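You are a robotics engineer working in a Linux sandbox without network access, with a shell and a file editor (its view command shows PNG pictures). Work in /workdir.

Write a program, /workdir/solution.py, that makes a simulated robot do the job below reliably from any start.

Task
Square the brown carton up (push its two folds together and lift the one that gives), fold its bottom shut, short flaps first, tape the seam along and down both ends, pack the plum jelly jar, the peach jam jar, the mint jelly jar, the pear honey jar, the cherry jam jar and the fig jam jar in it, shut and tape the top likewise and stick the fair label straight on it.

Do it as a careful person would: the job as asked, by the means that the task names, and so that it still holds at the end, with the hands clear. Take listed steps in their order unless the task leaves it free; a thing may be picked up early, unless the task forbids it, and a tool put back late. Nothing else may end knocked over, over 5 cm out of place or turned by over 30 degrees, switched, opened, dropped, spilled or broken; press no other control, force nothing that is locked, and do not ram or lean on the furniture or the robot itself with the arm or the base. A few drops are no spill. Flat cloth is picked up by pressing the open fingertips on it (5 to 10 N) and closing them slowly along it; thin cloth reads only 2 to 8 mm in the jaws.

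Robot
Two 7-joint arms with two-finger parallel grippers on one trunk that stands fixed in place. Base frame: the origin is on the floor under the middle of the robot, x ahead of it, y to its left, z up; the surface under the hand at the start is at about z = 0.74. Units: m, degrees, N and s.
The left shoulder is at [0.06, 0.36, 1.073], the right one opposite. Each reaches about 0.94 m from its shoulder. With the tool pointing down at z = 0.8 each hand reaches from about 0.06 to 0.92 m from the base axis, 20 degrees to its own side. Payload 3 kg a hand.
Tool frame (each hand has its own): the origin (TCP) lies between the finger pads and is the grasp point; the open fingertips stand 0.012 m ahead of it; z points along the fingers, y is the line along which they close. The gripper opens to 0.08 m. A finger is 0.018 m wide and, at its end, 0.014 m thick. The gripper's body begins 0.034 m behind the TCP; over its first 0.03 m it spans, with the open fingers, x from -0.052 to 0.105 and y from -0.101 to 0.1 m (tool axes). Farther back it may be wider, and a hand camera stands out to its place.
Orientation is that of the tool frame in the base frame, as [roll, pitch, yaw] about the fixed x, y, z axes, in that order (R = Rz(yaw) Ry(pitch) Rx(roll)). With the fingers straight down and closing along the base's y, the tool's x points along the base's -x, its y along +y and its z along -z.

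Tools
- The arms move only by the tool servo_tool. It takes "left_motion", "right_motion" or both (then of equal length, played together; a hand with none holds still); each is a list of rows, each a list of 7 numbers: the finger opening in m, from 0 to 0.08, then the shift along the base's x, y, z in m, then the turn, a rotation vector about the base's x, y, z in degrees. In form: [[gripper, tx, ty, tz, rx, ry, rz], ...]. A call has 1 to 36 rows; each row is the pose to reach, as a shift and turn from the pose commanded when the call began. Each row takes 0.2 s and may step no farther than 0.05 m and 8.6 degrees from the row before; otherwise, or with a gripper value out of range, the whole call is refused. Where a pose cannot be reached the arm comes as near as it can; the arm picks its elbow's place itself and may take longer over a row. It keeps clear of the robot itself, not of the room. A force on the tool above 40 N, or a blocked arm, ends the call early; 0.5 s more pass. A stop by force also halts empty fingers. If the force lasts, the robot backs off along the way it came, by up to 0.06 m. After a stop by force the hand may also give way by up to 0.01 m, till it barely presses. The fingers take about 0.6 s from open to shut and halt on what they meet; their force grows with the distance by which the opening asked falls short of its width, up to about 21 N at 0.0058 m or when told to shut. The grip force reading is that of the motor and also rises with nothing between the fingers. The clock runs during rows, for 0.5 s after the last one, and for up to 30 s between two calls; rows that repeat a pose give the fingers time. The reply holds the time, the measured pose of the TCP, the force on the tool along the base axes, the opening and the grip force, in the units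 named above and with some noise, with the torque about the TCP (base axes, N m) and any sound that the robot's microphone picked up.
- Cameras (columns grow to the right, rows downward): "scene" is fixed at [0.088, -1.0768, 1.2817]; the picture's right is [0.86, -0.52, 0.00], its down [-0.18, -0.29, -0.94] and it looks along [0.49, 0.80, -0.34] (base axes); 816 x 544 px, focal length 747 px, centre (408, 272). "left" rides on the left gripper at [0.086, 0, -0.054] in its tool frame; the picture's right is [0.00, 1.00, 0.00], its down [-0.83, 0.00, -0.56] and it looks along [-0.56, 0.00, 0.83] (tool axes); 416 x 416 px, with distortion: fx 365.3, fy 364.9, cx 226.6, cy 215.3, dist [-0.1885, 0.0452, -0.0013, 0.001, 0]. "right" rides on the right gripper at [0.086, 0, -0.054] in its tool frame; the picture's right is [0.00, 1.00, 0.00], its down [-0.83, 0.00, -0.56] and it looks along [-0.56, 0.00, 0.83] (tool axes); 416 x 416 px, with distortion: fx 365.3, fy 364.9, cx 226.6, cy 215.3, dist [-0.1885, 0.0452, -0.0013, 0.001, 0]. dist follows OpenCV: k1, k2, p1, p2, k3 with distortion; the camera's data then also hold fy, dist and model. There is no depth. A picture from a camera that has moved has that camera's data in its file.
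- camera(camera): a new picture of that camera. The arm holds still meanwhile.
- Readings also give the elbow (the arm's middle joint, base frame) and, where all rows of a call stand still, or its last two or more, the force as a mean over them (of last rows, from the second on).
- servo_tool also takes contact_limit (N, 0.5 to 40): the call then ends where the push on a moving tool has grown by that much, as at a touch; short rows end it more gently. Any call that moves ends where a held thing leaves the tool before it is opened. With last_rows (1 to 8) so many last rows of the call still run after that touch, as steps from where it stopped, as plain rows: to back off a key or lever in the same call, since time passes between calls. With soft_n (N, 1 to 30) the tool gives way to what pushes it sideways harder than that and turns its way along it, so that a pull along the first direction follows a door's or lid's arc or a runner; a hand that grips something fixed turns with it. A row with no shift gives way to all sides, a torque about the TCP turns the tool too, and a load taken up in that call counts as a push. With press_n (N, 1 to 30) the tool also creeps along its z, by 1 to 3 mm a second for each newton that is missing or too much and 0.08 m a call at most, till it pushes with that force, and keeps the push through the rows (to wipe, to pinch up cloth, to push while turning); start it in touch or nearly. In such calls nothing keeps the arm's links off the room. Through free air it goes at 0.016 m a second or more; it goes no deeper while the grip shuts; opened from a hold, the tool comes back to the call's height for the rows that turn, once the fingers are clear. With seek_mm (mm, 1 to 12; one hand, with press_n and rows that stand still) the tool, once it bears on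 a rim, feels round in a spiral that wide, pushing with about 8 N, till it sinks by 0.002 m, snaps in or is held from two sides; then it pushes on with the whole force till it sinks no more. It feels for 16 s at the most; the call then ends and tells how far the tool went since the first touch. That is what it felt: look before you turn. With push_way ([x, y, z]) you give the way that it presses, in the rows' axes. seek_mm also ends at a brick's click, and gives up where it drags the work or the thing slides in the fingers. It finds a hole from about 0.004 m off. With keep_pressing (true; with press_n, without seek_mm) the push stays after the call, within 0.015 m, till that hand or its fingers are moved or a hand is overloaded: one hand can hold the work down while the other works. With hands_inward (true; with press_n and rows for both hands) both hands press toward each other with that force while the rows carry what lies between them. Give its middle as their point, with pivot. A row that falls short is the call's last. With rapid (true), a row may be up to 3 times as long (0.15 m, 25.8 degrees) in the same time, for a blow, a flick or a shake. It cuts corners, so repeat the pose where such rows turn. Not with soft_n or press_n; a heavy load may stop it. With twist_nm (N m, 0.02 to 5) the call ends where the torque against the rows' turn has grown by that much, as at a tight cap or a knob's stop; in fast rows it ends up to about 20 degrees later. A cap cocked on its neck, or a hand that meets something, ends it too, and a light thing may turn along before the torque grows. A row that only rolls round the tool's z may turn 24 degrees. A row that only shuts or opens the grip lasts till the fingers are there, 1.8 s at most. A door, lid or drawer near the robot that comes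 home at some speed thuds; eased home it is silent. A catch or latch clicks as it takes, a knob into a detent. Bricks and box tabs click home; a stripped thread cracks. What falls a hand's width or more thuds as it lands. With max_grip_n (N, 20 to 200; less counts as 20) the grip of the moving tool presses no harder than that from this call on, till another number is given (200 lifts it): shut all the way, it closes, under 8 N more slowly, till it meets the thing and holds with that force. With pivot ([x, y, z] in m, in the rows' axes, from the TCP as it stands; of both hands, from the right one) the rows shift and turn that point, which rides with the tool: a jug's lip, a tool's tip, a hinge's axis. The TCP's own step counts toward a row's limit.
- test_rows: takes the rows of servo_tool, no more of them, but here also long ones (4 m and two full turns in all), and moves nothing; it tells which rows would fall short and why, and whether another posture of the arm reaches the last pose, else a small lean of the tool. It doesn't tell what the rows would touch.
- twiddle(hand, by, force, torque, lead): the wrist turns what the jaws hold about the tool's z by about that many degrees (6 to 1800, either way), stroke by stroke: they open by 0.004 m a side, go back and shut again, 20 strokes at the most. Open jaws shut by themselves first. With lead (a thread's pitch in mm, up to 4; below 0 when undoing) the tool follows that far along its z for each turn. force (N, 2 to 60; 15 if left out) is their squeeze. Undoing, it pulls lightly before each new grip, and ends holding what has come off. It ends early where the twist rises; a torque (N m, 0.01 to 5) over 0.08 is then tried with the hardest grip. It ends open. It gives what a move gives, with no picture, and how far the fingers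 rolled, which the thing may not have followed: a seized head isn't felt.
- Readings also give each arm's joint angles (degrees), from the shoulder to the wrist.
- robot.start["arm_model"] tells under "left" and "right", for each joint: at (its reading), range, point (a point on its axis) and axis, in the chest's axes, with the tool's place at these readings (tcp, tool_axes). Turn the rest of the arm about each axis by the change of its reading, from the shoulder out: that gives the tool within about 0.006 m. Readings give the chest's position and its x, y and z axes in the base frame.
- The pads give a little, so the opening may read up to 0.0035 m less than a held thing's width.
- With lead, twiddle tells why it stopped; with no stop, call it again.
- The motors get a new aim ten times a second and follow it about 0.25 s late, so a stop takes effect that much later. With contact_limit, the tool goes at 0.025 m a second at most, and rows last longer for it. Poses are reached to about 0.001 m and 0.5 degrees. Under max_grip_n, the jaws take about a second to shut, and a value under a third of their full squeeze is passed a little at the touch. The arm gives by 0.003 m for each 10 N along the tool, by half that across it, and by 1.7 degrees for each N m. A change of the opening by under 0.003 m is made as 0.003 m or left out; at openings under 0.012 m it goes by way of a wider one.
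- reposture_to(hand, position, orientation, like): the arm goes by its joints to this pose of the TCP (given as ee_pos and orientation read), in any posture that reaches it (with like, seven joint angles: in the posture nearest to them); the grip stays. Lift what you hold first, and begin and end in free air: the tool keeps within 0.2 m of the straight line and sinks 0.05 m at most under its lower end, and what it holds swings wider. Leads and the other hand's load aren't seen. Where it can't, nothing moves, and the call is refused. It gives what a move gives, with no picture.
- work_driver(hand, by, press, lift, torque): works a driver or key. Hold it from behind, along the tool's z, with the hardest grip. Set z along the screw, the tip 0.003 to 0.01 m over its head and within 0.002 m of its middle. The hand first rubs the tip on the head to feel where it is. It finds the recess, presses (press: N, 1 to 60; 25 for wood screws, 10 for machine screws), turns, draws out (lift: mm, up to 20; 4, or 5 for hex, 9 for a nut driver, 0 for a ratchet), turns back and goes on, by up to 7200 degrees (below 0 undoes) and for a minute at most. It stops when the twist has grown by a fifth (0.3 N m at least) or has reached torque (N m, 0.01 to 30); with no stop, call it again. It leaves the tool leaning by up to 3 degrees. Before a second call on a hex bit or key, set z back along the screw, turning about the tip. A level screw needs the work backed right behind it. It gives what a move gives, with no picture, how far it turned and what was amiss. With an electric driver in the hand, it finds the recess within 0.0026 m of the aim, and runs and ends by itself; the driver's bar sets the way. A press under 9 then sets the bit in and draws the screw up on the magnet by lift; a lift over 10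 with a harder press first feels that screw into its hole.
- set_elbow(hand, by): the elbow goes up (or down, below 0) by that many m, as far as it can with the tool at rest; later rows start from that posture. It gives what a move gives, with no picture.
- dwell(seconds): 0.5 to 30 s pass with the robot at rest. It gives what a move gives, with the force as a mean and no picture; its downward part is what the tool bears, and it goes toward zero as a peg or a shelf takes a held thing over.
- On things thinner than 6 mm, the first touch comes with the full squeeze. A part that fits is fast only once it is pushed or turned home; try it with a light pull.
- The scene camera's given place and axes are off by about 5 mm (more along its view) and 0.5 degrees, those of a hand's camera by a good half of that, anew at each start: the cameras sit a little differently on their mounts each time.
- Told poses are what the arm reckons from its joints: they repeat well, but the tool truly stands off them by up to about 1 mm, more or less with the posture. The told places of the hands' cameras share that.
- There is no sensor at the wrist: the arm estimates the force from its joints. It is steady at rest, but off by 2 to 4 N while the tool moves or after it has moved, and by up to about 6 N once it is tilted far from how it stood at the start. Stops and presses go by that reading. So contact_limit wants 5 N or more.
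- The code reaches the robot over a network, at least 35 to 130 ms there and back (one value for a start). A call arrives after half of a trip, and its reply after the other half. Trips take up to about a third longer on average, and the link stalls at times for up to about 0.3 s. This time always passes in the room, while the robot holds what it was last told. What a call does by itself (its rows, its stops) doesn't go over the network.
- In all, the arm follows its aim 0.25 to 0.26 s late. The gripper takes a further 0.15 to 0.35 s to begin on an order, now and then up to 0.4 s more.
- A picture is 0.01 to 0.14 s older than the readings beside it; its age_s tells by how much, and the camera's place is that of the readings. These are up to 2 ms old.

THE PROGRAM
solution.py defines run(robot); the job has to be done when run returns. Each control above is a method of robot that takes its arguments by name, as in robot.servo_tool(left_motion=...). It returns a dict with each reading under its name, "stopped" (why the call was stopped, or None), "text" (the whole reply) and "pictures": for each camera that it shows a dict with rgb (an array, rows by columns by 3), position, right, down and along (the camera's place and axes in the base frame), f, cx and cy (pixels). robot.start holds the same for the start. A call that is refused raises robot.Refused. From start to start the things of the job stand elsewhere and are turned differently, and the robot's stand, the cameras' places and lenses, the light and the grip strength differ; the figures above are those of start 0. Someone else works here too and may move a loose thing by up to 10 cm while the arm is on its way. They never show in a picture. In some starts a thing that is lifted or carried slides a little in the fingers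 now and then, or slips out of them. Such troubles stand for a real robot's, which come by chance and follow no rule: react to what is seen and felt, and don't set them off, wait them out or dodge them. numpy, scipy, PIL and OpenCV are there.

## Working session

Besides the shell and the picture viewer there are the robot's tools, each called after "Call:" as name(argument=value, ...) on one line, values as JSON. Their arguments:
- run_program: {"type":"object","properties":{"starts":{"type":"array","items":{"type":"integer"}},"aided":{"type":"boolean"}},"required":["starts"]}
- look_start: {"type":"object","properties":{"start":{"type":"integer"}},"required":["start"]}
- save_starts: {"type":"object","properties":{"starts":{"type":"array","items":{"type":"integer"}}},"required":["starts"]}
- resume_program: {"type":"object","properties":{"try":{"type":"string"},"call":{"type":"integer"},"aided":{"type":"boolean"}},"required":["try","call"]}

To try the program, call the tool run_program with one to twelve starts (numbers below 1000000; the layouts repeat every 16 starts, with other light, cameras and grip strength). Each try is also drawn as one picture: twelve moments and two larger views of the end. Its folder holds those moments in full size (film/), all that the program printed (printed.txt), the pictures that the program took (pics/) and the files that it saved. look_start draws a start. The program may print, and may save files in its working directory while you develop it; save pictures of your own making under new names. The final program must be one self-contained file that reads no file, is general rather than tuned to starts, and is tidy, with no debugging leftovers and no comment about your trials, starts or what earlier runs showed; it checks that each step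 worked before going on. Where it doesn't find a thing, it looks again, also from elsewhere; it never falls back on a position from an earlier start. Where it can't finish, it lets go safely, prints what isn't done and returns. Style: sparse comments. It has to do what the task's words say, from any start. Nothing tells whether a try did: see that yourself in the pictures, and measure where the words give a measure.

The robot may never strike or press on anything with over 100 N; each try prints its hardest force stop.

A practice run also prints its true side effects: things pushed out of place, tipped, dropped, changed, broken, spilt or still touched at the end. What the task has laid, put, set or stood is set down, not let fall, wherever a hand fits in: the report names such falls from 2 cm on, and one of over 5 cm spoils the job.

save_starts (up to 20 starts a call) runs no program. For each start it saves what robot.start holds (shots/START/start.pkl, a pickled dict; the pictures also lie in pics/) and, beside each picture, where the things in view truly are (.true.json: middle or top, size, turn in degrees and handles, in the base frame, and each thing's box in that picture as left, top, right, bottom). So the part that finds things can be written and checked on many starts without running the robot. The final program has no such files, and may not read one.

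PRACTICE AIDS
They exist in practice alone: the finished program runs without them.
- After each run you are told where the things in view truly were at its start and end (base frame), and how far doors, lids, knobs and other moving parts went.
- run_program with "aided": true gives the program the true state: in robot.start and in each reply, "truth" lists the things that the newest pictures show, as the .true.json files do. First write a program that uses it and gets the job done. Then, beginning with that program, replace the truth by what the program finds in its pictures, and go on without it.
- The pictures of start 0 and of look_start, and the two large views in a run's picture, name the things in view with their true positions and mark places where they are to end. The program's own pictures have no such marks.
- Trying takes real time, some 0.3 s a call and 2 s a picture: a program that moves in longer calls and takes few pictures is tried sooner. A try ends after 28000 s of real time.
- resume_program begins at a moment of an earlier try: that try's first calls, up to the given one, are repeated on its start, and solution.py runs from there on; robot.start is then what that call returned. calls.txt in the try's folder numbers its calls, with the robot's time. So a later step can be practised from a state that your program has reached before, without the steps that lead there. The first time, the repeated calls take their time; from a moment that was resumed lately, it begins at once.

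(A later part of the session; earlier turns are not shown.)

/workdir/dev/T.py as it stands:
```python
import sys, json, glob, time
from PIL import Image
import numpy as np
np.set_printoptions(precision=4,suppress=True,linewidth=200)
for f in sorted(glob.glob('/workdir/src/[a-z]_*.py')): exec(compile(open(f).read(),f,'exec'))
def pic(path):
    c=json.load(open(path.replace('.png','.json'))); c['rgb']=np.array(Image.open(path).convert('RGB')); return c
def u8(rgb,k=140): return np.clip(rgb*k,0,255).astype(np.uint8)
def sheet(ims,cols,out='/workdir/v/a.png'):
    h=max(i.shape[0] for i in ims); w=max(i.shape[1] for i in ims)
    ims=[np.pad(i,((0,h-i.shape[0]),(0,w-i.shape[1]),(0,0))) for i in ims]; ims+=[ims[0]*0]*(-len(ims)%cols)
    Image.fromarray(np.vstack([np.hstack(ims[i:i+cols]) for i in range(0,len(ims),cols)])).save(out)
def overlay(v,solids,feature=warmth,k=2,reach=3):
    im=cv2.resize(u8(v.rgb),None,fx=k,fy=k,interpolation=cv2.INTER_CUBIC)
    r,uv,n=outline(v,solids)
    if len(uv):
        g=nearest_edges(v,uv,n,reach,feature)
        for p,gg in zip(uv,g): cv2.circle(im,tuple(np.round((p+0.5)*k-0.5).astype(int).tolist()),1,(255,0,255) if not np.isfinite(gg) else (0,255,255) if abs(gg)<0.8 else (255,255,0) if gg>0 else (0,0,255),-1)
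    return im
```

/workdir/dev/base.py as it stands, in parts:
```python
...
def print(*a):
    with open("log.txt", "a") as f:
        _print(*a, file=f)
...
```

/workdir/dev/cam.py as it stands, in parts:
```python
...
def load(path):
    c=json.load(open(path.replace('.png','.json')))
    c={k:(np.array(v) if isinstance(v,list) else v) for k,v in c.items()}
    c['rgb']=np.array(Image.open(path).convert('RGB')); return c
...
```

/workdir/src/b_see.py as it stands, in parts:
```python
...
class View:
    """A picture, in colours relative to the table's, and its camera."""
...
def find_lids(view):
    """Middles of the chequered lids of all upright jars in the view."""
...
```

Call:
run_program(starts=[112,113,114,115,116,117,118,119,120,121])

```text
start 112: the program ran to its end; ended at 964 s after 500 calls; force stops 0; side effects: none; picture: runs/072_start112/film.png
truly, at the start (base frame, m): plum jelly jar middle [0.672, 0.185, 0.772], turned -42.0 degrees; brown carton inside top [0.679, 0.004, 0.816], turned -93.0 degrees; peach jam jar middle [0.769, 0.168, 0.772], turned -33.0 degrees; mint jelly jar middle [0.875, 0.124, 0.772], turned -79.0 degrees; pear honey jar middle [0.666, -0.368, 0.772], turned -82.0 degrees; cherry jam jar middle [0.765, -0.308, 0.772], turned -82.0 degrees; fig jam jar middle [0.758, -0.384, 0.772], turned -98.0 degrees; fair label middle [0.89, 0.277, 0.815], turned -66.0 degrees; brown carton right bottom flap middle [0.632, -0.172, 0.744], turned to -0.0 degrees (shut 90.0, open 0.0); brown carton back bottom flap middle [0.63, -0.139, 0.751], turned to 0.0 degrees (shut 90.0, open 0.0); brown carton right wall middle [0.71, -0.176, 0.744], turned to 2.0 degrees (shut 90.0, open 0.0); brown carton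 back wall middle [0.712, -0.143, 0.751], turned to 178.0 degrees (shut 90.0, open 0.0); brown carton right top flap middle [0.789, -0.179, 0.744], turned to -0.0 degrees (shut 90.0, open 0.0); red tape gun middle [0.729, -0.516, 0.769], turned -7.0 degrees; brown carton back top flap middle [0.795, -0.147, 0.751], turned to 0.0 degrees (shut 90.0, open 0.0); brown carton front bottom flap middle [0.636, 0.006, 0.742], turned to 0.0 degrees (shut 90.0, open 0.0)
truly, at the end (base frame, m): brown carton middle [0.673, -0.176, 0.787], turned 171.0 degrees; fair label middle [0.687, -0.069, 0.835], turned -99.0 degrees; red tape gun middle [0.73, -0.518, 0.769], turned -7.0 degrees; brown carton front top flap middle [0.679, -0.139, 0.833], turned to 90.2 degrees (shut 90.0, open 0.0)
truly, parts that move: brown carton right bottom flap turns from 90 (shut) to 0 (open) degrees: -0 at the start, -0 to 156.9 on the way, 89.7 at the end; brown carton back bottom flap turns from 90 (shut) to 0 (open) degrees: 0 at the start, -5.8 to 90.5 on the way, 90 at the end; brown carton right wall turns from 90 (shut) to 0 (open) degrees: 2 at the start, 2 to 134.8 on the way, 87.4 at the end; brown carton back wall turns from 90 (shut) to 0 (open) degrees: 178 at the start, 45.2 to 178 on the way, 92.6 at the end; brown carton right top flap turns from 90 (shut) to 0 (open) degrees: -0 at the start, -104.8 to 94.1 on the way, 89.9 at the end; brown carton back top flap turns from 90 (shut) to 0 (open) degrees: 0 at the start, -112 to 90.3 on the way, 90.2 at the end; brown carton front bottom flap turns from 90 (shut) to 0 (open) degrees: 0 at the start, -1.5 to 90.4 on the way, 90.1 at the end; brown carton left bottom flap turns from 90 (shut) to 0 (open) degrees: 0 at the start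, 0 to 153.5 on the way, 89.7 at the end
Trouble in packing the jars: stopped in row 4 (right hand): the held thing left the tool; the commanded pose is now the measured one

start 113: the program ran to its end; ended at 903 s after 475 calls; force stops 0; side effects: none; picture: runs/072_start113/film.png
truly, at the start (base frame, m): brown carton middle [0.713, -0.048, 0.742], turned -100.0 degrees; plum jelly jar middle [0.63, 0.162, 0.772], turned -56.0 degrees; brown carton inside top [0.674, -0.041, 0.816], turned -100.0 degrees; peach jam jar middle [0.731, 0.165, 0.772], turned -32.0 degrees; mint jelly jar middle [0.911, 0.106, 0.772], turned -48.0 degrees; pear honey jar middle [0.666, -0.329, 0.772], turned -147.0 degrees; cherry jam jar middle [0.75, -0.342, 0.772], turned -90.0 degrees; fig jam jar middle [0.853, -0.341, 0.772], turned -105.0 degrees; fair label middle [0.645, 0.315, 0.815], turned -107.0 degrees; brown carton back wall middle [0.688, -0.19, 0.751], turned to 178.0 degrees (shut 90.0, open 0.0); brown carton right bottom flap middle [0.605, -0.209, 0.744], turned to -0.0 degrees (shut 90.0, open 0.0); brown carton back bottom flap middle [0.606, -0.176, 0.751], turned to 0.0 degrees (shut 90.0, open 0.0); brown carton back top flap middle [0.769, -0.205, 0.751], turned to 0.0 degrees (shut 90.0, open 0.0); label feeder middle [0.677, 0.305, 0.777], turned -107.0 degrees; brown carton front bottom flap middle [0.631, -0.034, 0.742], turned to 0.0 degrees (shut 90.0, open 0.0); brown carton front top flap middle [0.794, -0.062, 0.742], turned to 0.0 degrees (shut 90.0, open 0.0)
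truly, at the end (base frame, m): brown carton middle [0.663, -0.172, 0.787], turned 171.0 degrees; fair label middle [0.677, -0.063, 0.835], turned -99.0 degrees; label feeder middle [0.677, 0.305, 0.777], turned -107.0 degrees; brown carton front top flap middle [0.668, -0.136, 0.833], turned to 90.2 degrees (shut 90.0, open 0.0); red tape gun middle [0.832, -0.5, 0.769], turned -15.0 degrees
truly, parts that move: brown carton back wall turns from 90 (shut) to 0 (open) degrees: 178 at the start, 45.8 to 178 on the way, 92.6 at the end; brown carton right bottom flap turns from 90 (shut) to 0 (open) degrees: -0 at the start, -0 to 152.1 on the way, 89.7 at the end; brown carton back bottom flap turns from 90 (shut) to 0 (open) degrees: 0 at the start, -6.4 to 90.4 on the way, 90 at the end; brown carton back top flap turns from 90 (shut) to 0 (open) degrees: 0 at the start, -115.9 to 90.3 on the way, 90.2 at the end; brown carton front bottom flap turns from 90 (shut) to 0 (open) degrees: 0 at the start, -2.6 to 90.4 on the way, 90.1 at the end; brown carton front top flap turns from 90 (shut) to 0 (open) degrees: 0 at the start, -114.8 to 90.3 on the way, 90.2 at the end; brown carton left wall turns from 90 (shut) to 0 (open) degrees: 2 at the start, 2 to 90.7 on the way, 87.4 at the end; brown carton right wall turns from 90 (shut) to 0 (open) degrees: 2 at the start, 2 to 134.2 on the way, 87.4 at the end
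Trouble in making room round the carton: a jar isn't where it was

start 114: the program ran to its end; ended at 965 s after 511 calls; force stops 0; side effects: none; picture: runs/072_start114/film.png
truly, at the start (base frame, m): brown carton middle [0.685, -0.031, 0.742], turned -81.0 degrees; plum jelly jar middle [0.648, 0.153, 0.772], turned -34.0 degrees; brown carton inside top [0.646, -0.037, 0.816], turned -81.0 degrees; peach jam jar middle [0.764, 0.15, 0.772], turned -50.0 degrees; mint jelly jar middle [0.853, 0.153, 0.772], turned -96.0 degrees; pear honey jar middle [0.644, -0.349, 0.772], turned -134.0 degrees; cherry jam jar middle [0.747, -0.308, 0.772], turned -104.0 degrees; fig jam jar middle [0.859, -0.342, 0.772], turned -105.0 degrees; fair label middle [0.7, 0.273, 0.815], turned -69.0 degrees; brown carton back bottom flap middle [0.626, -0.187, 0.751], turned to 0.0 degrees (shut 90.0, open 0.0); brown carton right bottom flap middle [0.635, -0.218, 0.744], turned to -0.0 degrees (shut 90.0, open 0.0); label feeder middle [0.731, 0.285, 0.777], turned -69.0 degrees; brown carton front bottom flap middle [0.604, -0.044, 0.742], turned to 0.0 degrees (shut 90.0, open 0.0); brown carton back wall middle [0.708, -0.174, 0.751], turned to 178.0 degrees (shut 90.0, open 0.0); brown carton left bottom flap middle [0.603, -0.011, 0.748], turned to 0.0 degrees (shut 90.0, open 0.0); brown carton left wall middle [0.68, 0.001, 0.748], turned to 2.0 degrees (shut 90.0, open 0.0)
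truly, at the end (base frame, m): brown carton middle [0.666, -0.171, 0.787], turned 172.0 degrees; fair label middle [0.679, -0.063, 0.835], turned -98.0 degrees; label feeder middle [0.731, 0.285, 0.777], turned -69.0 degrees; brown carton front top flap middle [0.671, -0.134, 0.833], turned to 90.2 degrees (shut 90.0, open 0.0); red tape gun middle [0.818, -0.486, 0.769], turned 4.0 degrees
truly, parts that move: brown carton back bottom flap turns from 90 (shut) to 0 (open) degrees: 0 at the start, -5 to 90.4 on the way, 90 at the end; brown carton right bottom flap turns from 90 (shut) to 0 (open) degrees: -0 at the start, -0 to 153.1 on the way, 89.7 at the end; brown carton front bottom flap turns from 90 (shut) to 0 (open) degrees: 0 at the start, -1.5 to 90.4 on the way, 90 at the end; brown carton back wall turns from 90 (shut) to 0 (open) degrees: 178 at the start, 45 to 178 on the way, 92.6 at the end; brown carton left bottom flap turns from 90 (shut) to 0 (open) degrees: 0 at the start, 0 to 155.1 on the way, 89.7 at the end; brown carton left wall turns from 90 (shut) to 0 (open) degrees: 2 at the start, 2 to 91.9 on the way, 87.4 at the end; brown carton left top flap turns from 90 (shut) to 0 (open) degrees: 0 at the start, -106.1 to 96.9 on the way, 89.9 at the end; brown carton front top flap turns from 90 (shut) to 0 (open) degrees: 0 at the start, -116.5 to 90.3 on the way, 90.2 at the end
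Trouble in making room round the carton: stopped in row 3 (left hand): the held thing left the tool; the commanded pose is now the measured one
Trouble in packing the jars: stopped in row 3 (left hand): the held thing left the tool; the commanded pose is now the measured one

start 115: the program ran to its end; ended at 917 s after 500 calls; force stops 0; side effects: none; picture: runs/072_start115/film.png
truly, at the start (base frame, m): brown carton middle [0.739, -0.021, 0.742], turned -103.0 degrees; plum jelly jar middle [0.649, 0.18, 0.772], turned -40.0 degrees; brown carton inside top [0.701, -0.012, 0.816], turned -103.0 degrees; peach jam jar middle [0.764, 0.143, 0.772], turned -53.0 degrees; mint jelly jar middle [0.873, 0.166, 0.772], turned -63.0 degrees; pear honey jar middle [0.631, -0.361, 0.772], turned -118.0 degrees; cherry jam jar middle [0.754, -0.315, 0.772], turned -97.0 degrees; fig jam jar middle [0.876, -0.304, 0.772], turned -99.0 degrees; fair label middle [0.773, 0.3, 0.815], turned -62.0 degrees; brown carton left bottom flap middle [0.67, 0.029, 0.748], turned to 0.0 degrees (shut 90.0, open 0.0); label feeder middle [0.802, 0.316, 0.777], turned -62.0 degrees; brown carton right bottom flap middle [0.622, -0.176, 0.744], turned to -0.0 degrees (shut 90.0, open 0.0); brown carton front bottom flap middle [0.659, -0.002, 0.742], turned to 0.0 degrees (shut 90.0, open 0.0); brown carton back bottom flap middle [0.626, -0.143, 0.751], turned to 0.0 degrees (shut 90.0, open 0.0); brown carton left wall middle [0.747, 0.011, 0.748], turned to 2.0 degrees (shut 90.0, open 0.0); brown carton right wall middle [0.699, -0.194, 0.744], turned to 2.0 degrees (shut 90.0, open 0.0)
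truly, at the end (base frame, m): brown carton middle [0.672, -0.173, 0.787], turned 172.0 degrees; fair label middle [0.685, -0.066, 0.835], turned -98.0 degrees; label feeder middle [0.802, 0.316, 0.777], turned -62.0 degrees; brown carton front top flap middle [0.677, -0.137, 0.833], turned to 90.2 degrees (shut 90.0, open 0.0); red tape gun middle [0.823, -0.504, 0.769], turned -9.0 degrees
truly, parts that move: brown carton left bottom flap turns from 90 (shut) to 0 (open) degrees: 0 at the start, 0 to 153.8 on the way, 89.7 at the end; brown carton right bottom flap turns from 90 (shut) to 0 (open) degrees: -0 at the start, -0 to 154.6 on the way, 89.7 at the end; brown carton front bottom flap turns from 90 (shut) to 0 (open) degrees: 0 at the start, -1.5 to 90.4 on the way, 90.1 at the end; brown carton back bottom flap turns from 90 (shut) to 0 (open) degrees: 0 at the start, -6.3 to 90.4 on the way, 90 at the end; brown carton left wall turns from 90 (shut) to 0 (open) degrees: 2 at the start, 2 to 91.8 on the way, 87.5 at the end; brown carton right wall turns from 90 (shut) to 0 (open) degrees: 2 at the start, 2 to 134.9 on the way, 87.6 at the end; brown carton back wall turns from 90 (shut) to 0 (open) degrees: 178 at the start, 45.1 to 178 on the way, 92.4 at the end; brown carton back top flap turns from 90 (shut) to 0 (open) degrees: 0 at the start, -114.1 to 90.3 on the way, 90.2 at the end
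Trouble in making room round the carton: stopped in row 3 (left hand): the held thing left the tool; the commanded pose is now the measured one
Trouble in making room round the carton: stopped in row 3 (right hand): the held thing left the tool; the commanded pose is now the measured one

start 116: the program ran to its end; ended at 873 s after 476 calls; force stops 1, the hardest at 40 N; side effects: none; picture: runs/072_start116/film.png
truly, at the start (base frame, m): brown carton middle [0.756, -0.048, 0.742], turned -83.0 degrees; plum jelly jar middle [0.643, 0.13, 0.772], turned -72.0 degrees; brown carton inside top [0.717, -0.053, 0.816], turned -83.0 degrees; peach jam jar middle [0.735, 0.136, 0.772], turned -49.0 degrees; mint jelly jar middle [0.846, 0.131, 0.772], turned -64.0 degrees; pear honey jar middle [0.632, -0.333, 0.772], turned -85.0 degrees; cherry jam jar middle [0.734, -0.339, 0.772], turned -129.0 degrees; fig jam jar middle [0.84, -0.372, 0.772], turned -98.0 degrees; fair label middle [0.774, 0.278, 0.815], turned -71.0 degrees; brown carton right bottom flap middle [0.7, -0.234, 0.744], turned to -0.0 degrees (shut 90.0, open 0.0); brown carton back bottom flap middle [0.692, -0.202, 0.751], turned to 0.0 degrees (shut 90.0, open 0.0); brown carton left bottom flap middle [0.674, -0.025, 0.748], turned to 0.0 degrees (shut 90.0, open 0.0); red tape gun middle [0.758, -0.495, 0.769], turned 0.0 degrees; brown carton front bottom flap middle [0.674, -0.058, 0.742], turned to 0.0 degrees (shut 90.0, open 0.0); brown carton back wall middle [0.774, -0.191, 0.751], turned to 178.0 degrees (shut 90.0, open 0.0); brown carton left wall middle [0.752, -0.015, 0.748], turned to 2.0 degrees (shut 90.0, open 0.0)
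truly, at the end (base frame, m): brown carton middle [0.665, -0.171, 0.787], turned 171.0 degrees; fair label middle [0.678, -0.063, 0.835], turned -99.0 degrees; red tape gun middle [0.758, -0.495, 0.769], turned 0.0 degrees; label feeder middle [0.805, 0.289, 0.777], turned -71.0 degrees; brown carton front top flap middle [0.671, -0.134, 0.833], turned to 90.2 degrees (shut 90.0, open 0.0)
truly, parts that move: brown carton right bottom flap turns from 90 (shut) to 0 (open) degrees: -0 at the start, -0.1 to 154.4 on the way, 89.7 at the end; brown carton back bottom flap turns from 90 (shut) to 0 (open) degrees: 0 at the start, -6 to 90.4 on the way, 90 at the end; brown carton left bottom flap turns from 90 (shut) to 0 (open) degrees: 0 at the start, 0 to 155.1 on the way, 89.7 at the end; brown carton front bottom flap turns from 90 (shut) to 0 (open) degrees: 0 at the start, -1.4 to 90.4 on the way, 90.1 at the end; brown carton back wall turns from 90 (shut) to 0 (open) degrees: 178 at the start, 45 to 178 on the way, 92.7 at the end; brown carton left wall turns from 90 (shut) to 0 (open) degrees: 2 at the start, 2 to 91.9 on the way, 87.3 at the end; brown carton right top flap turns from 90 (shut) to 0 (open) degrees: -0 at the start, -109.8 to 95.7 on the way, 89.9 at the end; brown carton back top flap turns from 90 (shut) to 0 (open) degrees: 0 at the start, -114.1 to 90.3 on the way, 90.2 at the end
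Trouble in making room round the carton: stopped in row 1 (right hand): the force on the tool passed its limit at 40 N (the readings are from after the stop); the commanded pose is now the measured one

start 117: the program ran to its end; ended at 1064 s after 587 calls; force stops 0; side effects: none; picture: runs/072_start117/film.png
truly, at the start (base frame, m): brown carton middle [0.68, -0.084, 0.742], turned -64.0 degrees; plum jelly jar middle [0.613, 0.165, 0.772], turned -62.0 degrees; brown carton inside top [0.645, -0.101, 0.816], turned -64.0 degrees; peach jam jar middle [0.698, 0.151, 0.772], turned -18.0 degrees; mint jelly jar middle [0.903, 0.121, 0.772], turned -97.0 degrees; pear honey jar middle [0.609, -0.306, 0.772], turned -130.0 degrees; cherry jam jar middle [0.739, -0.365, 0.772], turned -91.0 degrees; fig jam jar middle [0.857, -0.365, 0.772], turned -139.0 degrees; fair label middle [0.878, 0.289, 0.815], turned -111.0 degrees; brown carton left top flap middle [0.737, -0.02, 0.748], turned to 0.0 degrees (shut 90.0, open 0.0); label feeder middle [0.909, 0.277, 0.777], turned -111.0 degrees; brown carton left wall middle [0.666, -0.054, 0.748], turned to 2.0 degrees (shut 90.0, open 0.0); brown carton front top flap middle [0.755, -0.048, 0.742], turned to 0.0 degrees (shut 90.0, open 0.0); brown carton front bottom flap middle [0.606, -0.119, 0.742], turned to 0.0 degrees (shut 90.0, open 0.0); brown carton left bottom flap middle [0.595, -0.088, 0.748], turned to 0.0 degrees (shut 90.0, open 0.0); brown carton back bottom flap middle [0.669, -0.25, 0.751], turned to 0.0 degrees (shut 90.0, open 0.0)
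truly, at the end (base frame, m): brown carton middle [0.663, -0.17, 0.787], turned 172.0 degrees; fair label middle [0.676, -0.063, 0.835], turned -98.0 degrees; brown carton front top flap middle [0.669, -0.134, 0.833], turned to 90.2 degrees (shut 90.0, open 0.0); red tape gun middle [0.836, -0.493, 0.769], turned -2.0 degrees
truly, parts that move: brown carton left top flap turns from 90 (shut) to 0 (open) degrees: 0 at the start, -104 to 97.2 on the way, 89.9 at the end; brown carton left wall turns from 90 (shut) to 0 (open) degrees: 2 at the start, 2 to 91.8 on the way, 87.4 at the end; brown carton front top flap turns from 90 (shut) to 0 (open) degrees: 0 at the start, -113 to 90.3 on the way, 90.2 at the end; brown carton front bottom flap turns from 90 (shut) to 0 (open) degrees: 0 at the start, -1.5 to 90.4 on the way, 90.1 at the end; brown carton left bottom flap turns from 90 (shut) to 0 (open) degrees: 0 at the start, 0 to 156.9 on the way, 89.7 at the end; brown carton back bottom flap turns from 90 (shut) to 0 (open) degrees: 0 at the start, -5.1 to 90.4 on the way, 90 at the end; brown carton right bottom flap turns from 90 (shut) to 0 (open) degrees: -0 at the start, -0 to 155.5 on the way, 89.7 at the end; brown carton back wall turns from 90 (shut) to 0 (open) degrees: 178 at the start, 45.1 to 178 on the way, 92.6 at the end
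Trouble in packing the jars: stopped in row 4 (left hand): the held thing left the tool; the commanded pose is now the measured one
Trouble in packing the jars: the fingers missed a jar
Trouble in packing the jars: stopped in row 3 (left hand): the held thing left the tool; the commanded pose is now the measured one
Trouble in packing the jars: stopped in row 4 (left hand): the held thing left the tool; the commanded pose is now the measured one

start 118: the program ran to its end; ended at 951 s after 649 calls; force stops 0; side effects: fair jar was dropped, not set down; picture: runs/072_start118/film.png
truly, at the start (base frame, m): brown carton middle [0.735, -0.015, 0.742], turned -110.0 degrees; plum jelly jar middle [0.659, 0.165, 0.772], turned -35.0 degrees; brown carton inside top [0.698, -0.001, 0.816], turned -110.0 degrees; peach jam jar middle [0.758, 0.156, 0.772], turned -46.0 degrees; mint jelly jar middle [0.859, 0.127, 0.772], turned -89.0 degrees; pear honey jar middle [0.667, -0.365, 0.772], turned -140.0 degrees; cherry jam jar middle [0.748, -0.321, 0.772], turned -87.0 degrees; fig jam jar middle [0.861, -0.343, 0.772], turned -101.0 degrees; fair label middle [0.795, 0.289, 0.815], turned -72.0 degrees; brown carton right bottom flap middle [0.6, -0.154, 0.744], turned to -0.0 degrees (shut 90.0, open 0.0); brown carton right wall middle [0.674, -0.181, 0.744], turned to 2.0 degrees (shut 90.0, open 0.0); brown carton back bottom flap middle [0.608, -0.122, 0.751], turned to 0.0 degrees (shut 90.0, open 0.0); brown carton back wall middle [0.685, -0.151, 0.751], turned to 178.0 degrees (shut 90.0, open 0.0); brown carton right top flap middle [0.748, -0.209, 0.744], turned to -0.0 degrees (shut 90.0, open 0.0); brown carton back top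 flap middle [0.763, -0.179, 0.751], turned to 0.0 degrees (shut 90.0, open 0.0); brown carton left bottom flap middle [0.673, 0.043, 0.748], turned to 0.0 degrees (shut 90.0, open 0.0)
truly, at the end (base frame, m): brown carton middle [0.665, -0.172, 0.787], turned 172.0 degrees; plum jelly jar middle [0.748, 0.5, 0.766], turned -2.0 degrees; peach jam jar middle [0.682, 0.52, 0.772], turned -30.0 degrees; mint jelly jar middle [0.601, 0.52, 0.772], turned -73.0 degrees; pear honey jar middle [0.746, -0.719, 0.772], turned -139.0 degrees; cherry jam jar middle [0.671, -0.719, 0.772], turned -90.0 degrees; fig jam jar middle [0.596, -0.719, 0.772], turned -102.0 degrees; fair label middle [0.795, 0.289, 0.815], turned -72.0 degrees; brown carton front top flap middle [0.66, -0.206, 0.847], turned to -67.2 degrees (shut 90.0, open 0.0); label feeder middle [0.827, 0.3, 0.777], turned -72.0 degrees; brown carton back top flap middle [0.684, 0.01, 0.847], turned to -67.0 degrees (shut 90.0, open 0.0); red tape gun middle [0.823, -0.511, 0.769], turned -3.0 degrees
truly, parts that move: brown carton right bottom flap turns from 90 (shut) to 0 (open) degrees: -0 at the start, -0.5 to 154.4 on the way, 90.5 at the end; brown carton right wall turns from 90 (shut) to 0 (open) degrees: 2 at the start, 2 to 135 on the way, 87.4 at the end; brown carton back bottom flap turns from 90 (shut) to 0 (open) degrees: 0 at the start, -6.1 to 90.4 on the way, 90.3 at the end; brown carton back wall turns from 90 (shut) to 0 (open) degrees: 178 at the start, 45 to 178 on the way, 92.6 at the end; brown carton right top flap turns from 90 (shut) to 0 (open) degrees: -0 at the start, -112.4 to -0 on the way, -65.9 at the end; brown carton back top flap turns from 90 (shut) to 0 (open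) degrees: 0 at the start, -114.4 to 2.4 on the way, -67 at the end; brown carton left bottom flap turns from 90 (shut) to 0 (open) degrees: 0 at the start, 0 to 153.6 on the way, 90 at the end; brown carton front bottom flap turns from 90 (shut) to 0 (open) degrees: 0 at the start, -1.5 to 90.4 on the way, 90.2 at the end
Trouble in packing the jars: stopped in row 5 (left hand): the held thing left the tool; the commanded pose is now the measured one
Trouble in packing the jars: not all jars are in sight
Trouble in packing the jars: not all jars are in sight
Trouble in packing the jars: not all jars are in sight
Trouble in packing the jars: not all jars are in sight
Trouble in packing the jars: not all jars are in sight
Trouble in packing the jars: not all jars are in sight
Trouble in packing the jars: not all jars are in sight
Trouble in packing the jars: not all jars are in sight
Trouble in packing the jars: not all jars are in sight
Trouble in packing the jars: not all jars are in sight
Trouble in packing the jars: not all jars are in sight
Not done: packing the jars, shutting the top, taping the top, sticking the label on

start 119: the program ran to its end; ended at 866 s after 452 calls; force stops 0; side effects: none; picture: runs/072_start119/film.png
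truly, at the start (base frame, m): brown carton middle [0.726, -0.035, 0.742], turned -90.0 degrees; plum jelly jar middle [0.649, 0.132, 0.772], turned -65.0 degrees; brown carton inside top [0.686, -0.035, 0.816], turned -90.0 degrees; peach jam jar middle [0.741, 0.133, 0.772], turned -45.0 degrees; mint jelly jar middle [0.841, 0.149, 0.772], turned -67.0 degrees; pear honey jar middle [0.606, -0.353, 0.772], turned -117.0 degrees; cherry jam jar middle [0.748, -0.326, 0.772], turned -94.0 degrees; fig jam jar middle [0.886, -0.322, 0.772], turned -131.0 degrees; fair label middle [0.809, 0.292, 0.815], turned -66.0 degrees; brown carton back bottom flap middle [0.643, -0.18, 0.751], turned to 0.0 degrees (shut 90.0, open 0.0); brown carton right bottom flap middle [0.647, -0.213, 0.744], turned to -0.0 degrees (shut 90.0, open 0.0); brown carton back wall middle [0.726, -0.18, 0.751], turned to 178.0 degrees (shut 90.0, open 0.0); brown carton right wall middle [0.725, -0.213, 0.744], turned to 2.0 degrees (shut 90.0, open 0.0); brown carton front bottom flap middle [0.643, -0.035, 0.742], turned to 0.0 degrees (shut 90.0, open 0.0); brown carton left bottom flap middle [0.647, -0.002, 0.748], turned to 0.0 degrees (shut 90.0, open 0.0); brown carton back top flap middle [0.808, -0.18, 0.751], turned to 0.0 degrees (shut 90.0, open 0.0)
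truly, at the end (base frame, m): brown carton middle [0.667, -0.172, 0.787], turned 172.0 degrees; fair label middle [0.681, -0.064, 0.835], turned -98.0 degrees; label feeder middle [0.839, 0.305, 0.777], turned -66.0 degrees; brown carton front top flap middle [0.673, -0.135, 0.833], turned to 90.2 degrees (shut 90.0, open 0.0); red tape gun middle [0.841, -0.506, 0.769], turned 17.0 degrees
truly, parts that move: brown carton back bottom flap turns from 90 (shut) to 0 (open) degrees: 0 at the start, -6.3 to 90.4 on the way, 90 at the end; brown carton right bottom flap turns from 90 (shut) to 0 (open) degrees: -0 at the start, -0 to 155.6 on the way, 89.7 at the end; brown carton back wall turns from 90 (shut) to 0 (open) degrees: 178 at the start, 45 to 178 on the way, 92.6 at the end; brown carton right wall turns from 90 (shut) to 0 (open) degrees: 2 at the start, 2 to 135 on the way, 87.4 at the end; brown carton front bottom flap turns from 90 (shut) to 0 (open) degrees: 0 at the start, -1.4 to 90.4 on the way, 90.1 at the end; brown carton left bottom flap turns from 90 (shut) to 0 (open) degrees: 0 at the start, 0 to 157.5 on the way, 89.7 at the end; brown carton back top flap turns from 90 (shut) to 0 (open) degrees: 0 at the start, -115.3 to 90.3 on the way, 90.2 at the end; brown carton left wall turns from 90 (shut) to 0 (open) degrees: 2 at the start, 2 to 91.9 on the way, 87.4 at the end

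start 120: the program ran to its end; ended at 869 s after 449 calls; force stops 0; side effects: none; picture: runs/072_start120/film.png
truly, at the start (base frame, m): brown carton middle [0.712, -0.067, 0.742], turned -79.0 degrees; plum jelly jar middle [0.632, 0.163, 0.772], turned -55.0 degrees; brown carton inside top [0.673, -0.075, 0.816], turned -79.0 degrees; peach jam jar middle [0.744, 0.148, 0.772], turned -56.0 degrees; mint jelly jar middle [0.852, 0.136, 0.772], turned -85.0 degrees; pear honey jar middle [0.655, -0.356, 0.772], turned -138.0 degrees; cherry jam jar middle [0.755, -0.353, 0.772], turned -88.0 degrees; fig jam jar middle [0.898, -0.348, 0.772], turned -107.0 degrees; fair label middle [0.762, 0.269, 0.815], turned -70.0 degrees; brown carton back bottom flap middle [0.658, -0.225, 0.751], turned to 0.0 degrees (shut 90.0, open 0.0); brown carton right bottom flap middle [0.668, -0.256, 0.744], turned to -0.0 degrees (shut 90.0, open 0.0); brown carton front bottom flap middle [0.631, -0.083, 0.742], turned to 0.0 degrees (shut 90.0, open 0.0); brown carton left bottom flap middle [0.628, -0.05, 0.748], turned to 0.0 degrees (shut 90.0, open 0.0); brown carton back wall middle [0.739, -0.209, 0.751], turned to 178.0 degrees (shut 90.0, open 0.0); brown carton right wall middle [0.745, -0.242, 0.744], turned to 2.0 degrees (shut 90.0, open 0.0); brown carton left wall middle [0.705, -0.035, 0.748], turned to 2.0 degrees (shut 90.0, open 0.0)
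truly, at the end (base frame, m): brown carton middle [0.671, -0.175, 0.787], turned 172.0 degrees; fair label middle [0.683, -0.067, 0.835], turned -98.0 degrees; label feeder middle [0.793, 0.28, 0.777], turned -70.0 degrees; red tape gun middle [0.752, -0.524, 0.769], turned -16.0 degrees; brown carton front top flap middle [0.676, -0.138, 0.833], turned to 90.2 degrees (shut 90.0, open 0.0)
truly, parts that move: brown carton back bottom flap turns from 90 (shut) to 0 (open) degrees: 0 at the start, -6.1 to 90.4 on the way, 90 at the end; brown carton right bottom flap turns from 90 (shut) to 0 (open) degrees: -0 at the start, -0.1 to 155 on the way, 89.7 at the end; brown carton front bottom flap turns from 90 (shut) to 0 (open) degrees: 0 at the start, -1.7 to 90.4 on the way, 90.1 at the end; brown carton left bottom flap turns from 90 (shut) to 0 (open) degrees: 0 at the start, 0 to 155.3 on the way, 89.7 at the end; brown carton back wall turns from 90 (shut) to 0 (open) degrees: 178 at the start, 45 to 178 on the way, 92.6 at the end; brown carton right wall turns from 90 (shut) to 0 (open) degrees: 2 at the start, 2 to 135 on the way, 87.4 at the end; brown carton left wall turns from 90 (shut) to 0 (open) degrees: 2 at the start, 2 to 91.9 on the way, 87.4 at the end; brown carton left top flap turns from 90 (shut) to 0 (open) degrees: 0 at the start, -105.9 to 96.8 on the way, 89.9 at the end

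start 121: the program ran to its end; ended at 866 s after 460 calls; force stops 0; side effects: none; picture: runs/072_start121/film.png
truly, at the start (base frame, m): brown carton middle [0.75, -0.028, 0.742], turned -90.0 degrees; plum jelly jar middle [0.68, 0.143, 0.772], turned -65.0 degrees; brown carton inside top [0.71, -0.028, 0.816], turned -90.0 degrees; peach jam jar middle [0.766, 0.143, 0.772], turned -52.0 degrees; mint jelly jar middle [0.852, 0.143, 0.772], turned -74.0 degrees; pear honey jar middle [0.68, -0.343, 0.772], turned -120.0 degrees; cherry jam jar middle [0.766, -0.343, 0.772], turned -102.0 degrees; fig jam jar middle [0.852, -0.343, 0.772], turned -115.0 degrees; fair label middle [0.778, 0.27, 0.815], turned -90.0 degrees; brown carton right bottom flap middle [0.671, -0.205, 0.744], turned to -0.0 degrees (shut 90.0, open 0.0); brown carton back bottom flap middle [0.667, -0.173, 0.751], turned to 0.0 degrees (shut 90.0, open 0.0); brown carton back wall middle [0.75, -0.173, 0.751], turned to 178.0 degrees (shut 90.0, open 0.0); brown carton left bottom flap middle [0.671, 0.005, 0.748], turned to 0.0 degrees (shut 90.0, open 0.0); label feeder middle [0.811, 0.27, 0.777], turned -90.0 degrees; brown carton front bottom flap middle [0.667, -0.028, 0.742], turned to 0.0 degrees (shut 90.0, open 0.0); brown carton left wall middle [0.75, 0.005, 0.748], turned to 2.0 degrees (shut 90.0, open 0.0)
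truly, at the end (base frame, m): brown carton middle [0.677, -0.176, 0.787], turned 171.0 degrees; fair label middle [0.69, -0.068, 0.835], turned -98.0 degrees; red tape gun middle [0.77, -0.473, 0.769], turned 0.0 degrees; label feeder middle [0.811, 0.27, 0.777], turned -90.0 degrees; brown carton front top flap middle [0.683, -0.139, 0.833], turned to 90.1 degrees (shut 90.0, open 0.0)
truly, parts that move: brown carton right bottom flap turns from 90 (shut) to 0 (open) degrees: -0 at the start, -0 to 155.7 on the way, 89.7 at the end; brown carton back bottom flap turns from 90 (shut) to 0 (open) degrees: 0 at the start, -6.6 to 90.4 on the way, 90 at the end; brown carton back wall turns from 90 (shut) to 0 (open) degrees: 178 at the start, 45 to 178 on the way, 92.6 at the end; brown carton left bottom flap turns from 90 (shut) to 0 (open) degrees: 0 at the start, 0 to 154.2 on the way, 89.7 at the end; brown carton front bottom flap turns from 90 (shut) to 0 (open) degrees: 0 at the start, -1.2 to 90.4 on the way, 90.1 at the end; brown carton left wall turns from 90 (shut) to 0 (open) degrees: 2 at the start, 2 to 91.9 on the way, 87.4 at the end; brown carton back top flap turns from 90 (shut) to 0 (open) degrees: 0 at the start, -114.1 to 90.3 on the way, 90.2 at the end; brown carton left top flap turns from 90 (shut) to 0 (open) degrees: 0 at the start, -110.4 to 98.2 on the way, 89.9 at the end
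```

View /workdir/runs/072_start112/film.png

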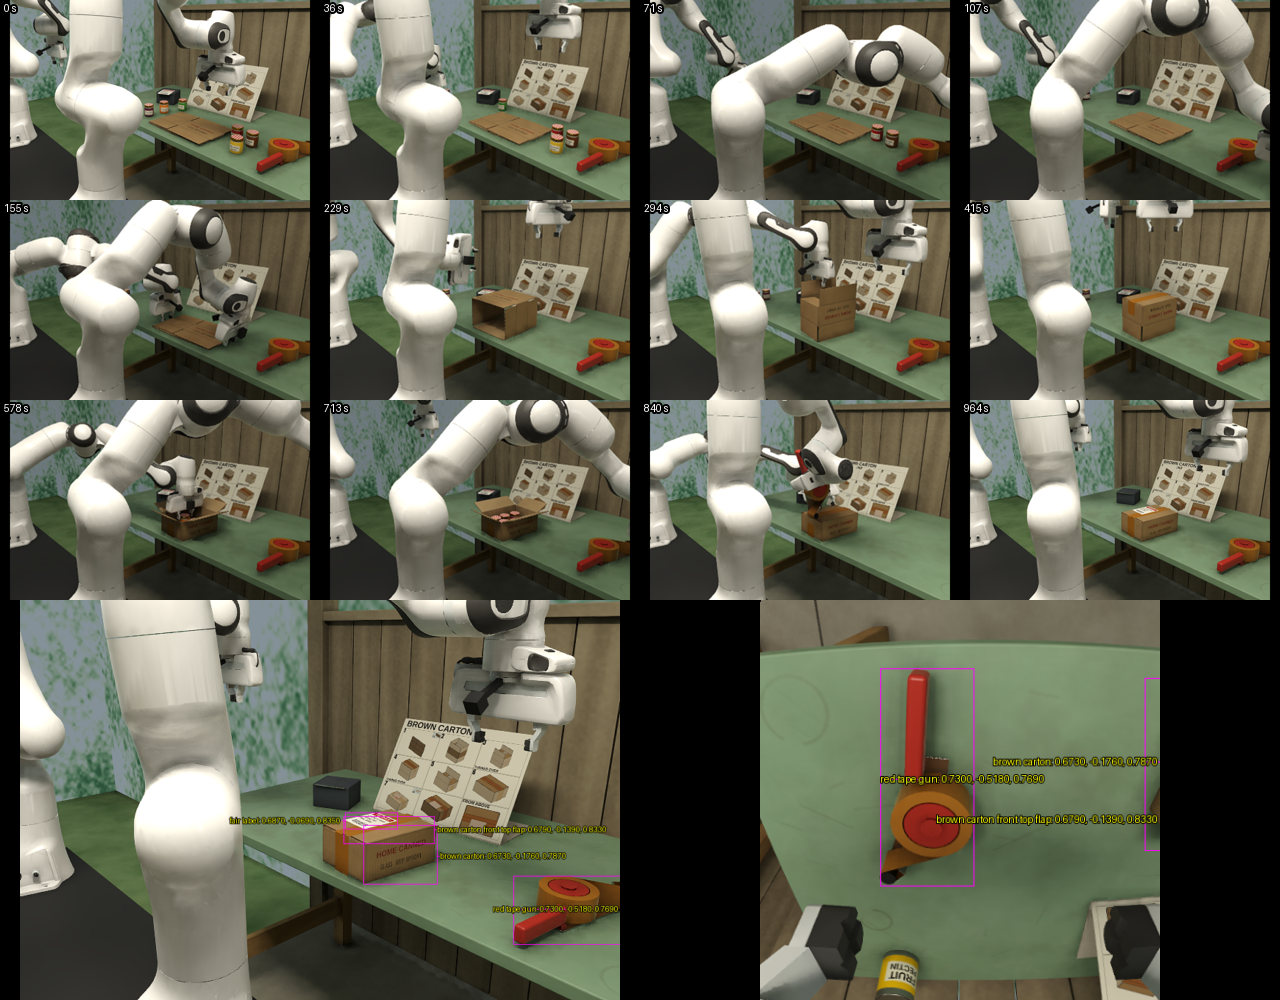

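```bash
cd /workdir; cp solution.py /tmp/sol_072.py; cp -r src /tmp/src_072; mkdir -p keep; cp solution.py keep/sol_072.py; ls runs/072_start116; head -60 runs/072_start116/calls.txt | cut -c1-260
```

```text
calls.txt
film
film.png
pics
printed.txt
solution.py
1 1.6 s servo_tool
2 1.6 s camera
3 3.2 s servo_tool
4 3.2 s camera
5 4.2 s servo_tool
6 4.2 s camera
7 5.1 s servo_tool
8 5.1 s camera
9 7.5 s servo_tool
10 7.5 s camera
11 8.5 s servo_tool
12 10.2 s servo_tool
13 11.8 s servo_tool
14 13.0 s servo_tool
15 16.2 s servo_tool
16 18.0 s servo_tool
17 19.2 s servo_tool
18 20.4 s servo_tool
19 21.3 s servo_tool
20 24.2 s servo_tool
21 24.3 s camera
22 25.2 s servo_tool
23 26.9 s servo_tool
24 28.6 s servo_tool
25 29.9 s servo_tool
26 32.9 s servo_tool
27 34.6 s servo_tool
28 35.8 s servo_tool
29 37.0 s servo_tool
30 37.9 s servo_tool
31 40.9 s servo_tool
32 41.0 s camera
33 42.4 s servo_tool
34 44.1 s servo_tool
35 45.7 s servo_tool
36 47.0 s servo_tool
37 50.4 s servo_tool
38 52.1 s servo_tool
39 53.3 s servo_tool
40 54.5 s servo_tool
41 55.4 s servo_tool
42 57.6 s servo_tool
43 57.6 s camera
44 58.6 s servo_tool
45 60.3 s servo_tool
46 62.0 s servo_tool
47 63.1 s servo_tool
48 66.4 s servo_tool
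49 68.2 s servo_tool
50 69.3 s servo_tool
51 70.5 s servo_tool
52 71.5 s servo_tool
53 74.5 s servo_tool
54 74.5 s camera
55 75.5 s servo_tool
56 77.2 s servo_tool
57 78.9 s servo_tool
58 80.2 s servo_tool
59 83.1 s servo_tool
60 84.9 s servo_tool
```

```bash
cd /workdir; sed -n 60,100p runs/072_start116/calls.txt | tr '\n' ';'; ls runs/072_start116/pics | head -40 | tr '\n' ' '; ls runs/072_start116/film; ls runs/072_start118/pics | wc -l; nproc
```

```text
60 84.9 s servo_tool;61 86.0 s servo_tool;62 87.2 s servo_tool;63 88.1 s servo_tool;64 90.9 s servo_tool;65 90.9 s camera;66 91.9 s servo_tool;67 93.7 s servo_tool;68 94.7 s servo_tool;69 95.7 s dwell;70 97.3 s servo_tool;71 99.1 s servo_tool;72 100.1 s dwell;73 101.5 s servo_tool;74 102.7 s servo_tool;75 104.2 s reposture_to;76 106.9 s reposture_to;77 108.1 s servo_tool;78 108.1 s camera;79 109.3 s servo_tool;80 109.4 s camera;81 111.0 s servo_tool;82 111.1 s camera;83 112.7 s servo_tool;84 112.7 s camera;85 114.5 s servo_tool;86 114.5 s camera;87 116.2 s servo_tool;88 116.2 s camera;89 119.0 s servo_tool;90 119.0 s camera;91 120.0 s servo_tool;92 121.7 s servo_tool;93 123.4 s servo_tool;94 124.5 s servo_tool;95 127.7 s servo_tool;96 129.4 s servo_tool;97 130.8 s servo_tool;98 131.9 s servo_tool;99 132.9 s servo_tool;100 135.1 s servo_tool;000_left.json 000_left.png 000_right.json 000_right.png 000_scene.json 000_scene.png 002_left.json 002_left.png 004_right.json 004_right.png 006_left.json 006_left.png 009_right.json 009_right.png 011_left.json 011_left.png 025_left.json 025_left.png 039_left.json 039_left.png 053_right.json 053_right.png 067_right.json 067_right.png 080_right.json 080_right.png 097_left.json 097_left.png 099_right.json 099_right.png 101_left.json 101_left.png 103_right.json 103_right.png 106_left.json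 106_left.png 108_right.json 108_right.png 110_right.json 110_right.png 00_0s.png
01_33s.png
02_68s.png
03_92s.png
04_129s.png
05_185s.png
06_269s.png
07_383s.png
08_535s.png
09_633s.png
10_745s.png
11_873s.png
410
2
```

```bash
cd /workdir; python - <<'E'
exec(open('dev/T.py').read())
d='runs/072_start116/'
ims=[np.array(Image.open(d+f).convert('RGB')) for f in ('pics/009_right.png','pics/080_right.png','pics/099_right.png','pics/108_right.png')]
import os
print(sorted(os.listdir(d+'pics'))[40:60])
ims2=[np.array(Image.open(d+'film/03_92s.png').convert('RGB'))]
print(ims2[0].shape)
sheet(ims,4,'v/a.png')
for f in ('009_right','080_right','099_right','108_right'):
    v=View(pic(d+'pics/'+f+'.png')); print(f,[l.round(4) for l in find_lids(v)])
E
```

```text
['123_left.json', '123_left.png', '124_right.json', '124_right.png', '127_left.json', '127_left.png', '128_right.json', '128_right.png', '130_left.json', '130_left.png', '131_right.json', '131_right.png', '133_left.json', '133_left.png', '134_right.json', '134_right.png', '136_left.json', '136_left.png', '137_right.json', '137_right.png']
(400, 640, 3)
009_right [array([ 0.6312, -0.3311,  0.805 ]), array([ 0.7321, -0.3368,  0.805 ]), array([ 0.8364, -0.3708,  0.805 ])]
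080_right [array([ 0.8374, -0.3708,  0.805 ])]
099_right [array([ 0.8363, -0.3688,  0.805 ])]
108_right [array([ 0.8358, -0.3687,  0.805 ])]
```

View /workdir/v/a.png

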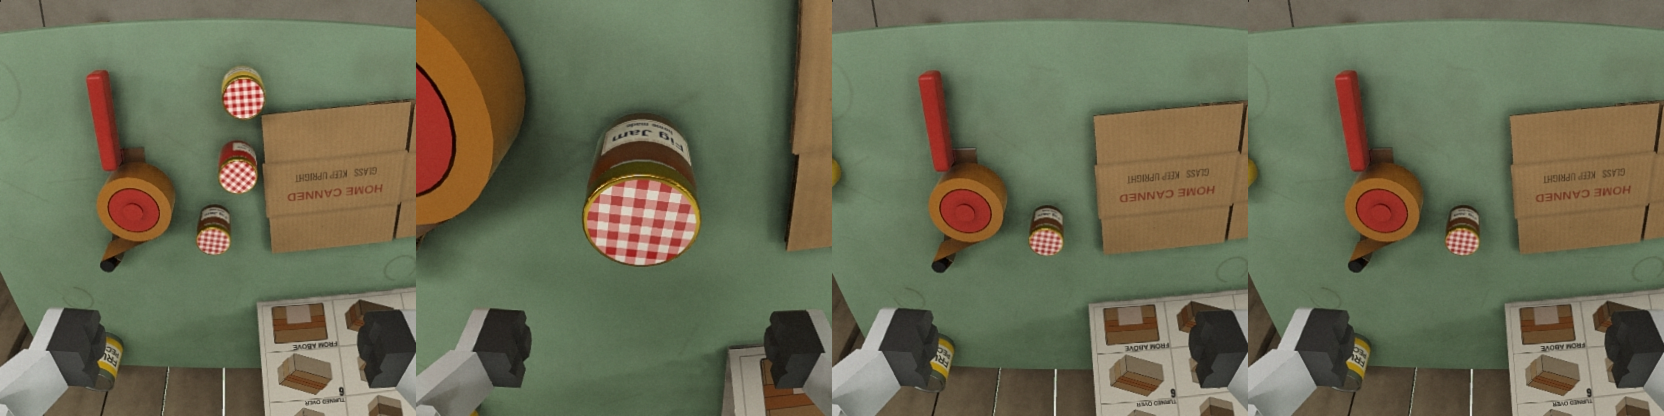

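```bash
cd /workdir; python - <<'E'
exec(open('dev/T.py').read())
import pickle,os
L=pickle.load(open('runs/071_start7/ly.pkl','rb'))
ims=[np.asarray(e['pic']['rgb']).astype(np.uint8) for e in L if e['h']=='left']
print(len(ims),[ (e['tag'],[(t['name'],t['centre'],t['yaw'],t['tilt']) for t in e['T'] if 'plum' in t['name']]) for e in L if e['h']=='left'][:2])
d='runs/072_start118/pics/'
fs=sorted(f for f in os.listdir(d) if f.endswith('left.png'))
print(fs[-12:])
ims=ims[:11]+[np.array(Image.open(d+f).convert('RGB')) for f in fs[-5:]]
sheet(ims,4,'v/a.png')
E
```

```text
11 [('scan', [('plum jelly jar', [0.643, 0.13, 0.766], -57.0, 90)]), ('scan', [('plum jelly jar', [0.643, 0.13, 0.766], -57.0, 90)])]
['640_left.png', '644_left.png', '648_left.png', '653_left.png', '657_left.png', '661_left.png', '673_left.png', '677_left.png', '681_left.png', '685_left.png', '690_left.png', '694_left.png']
```

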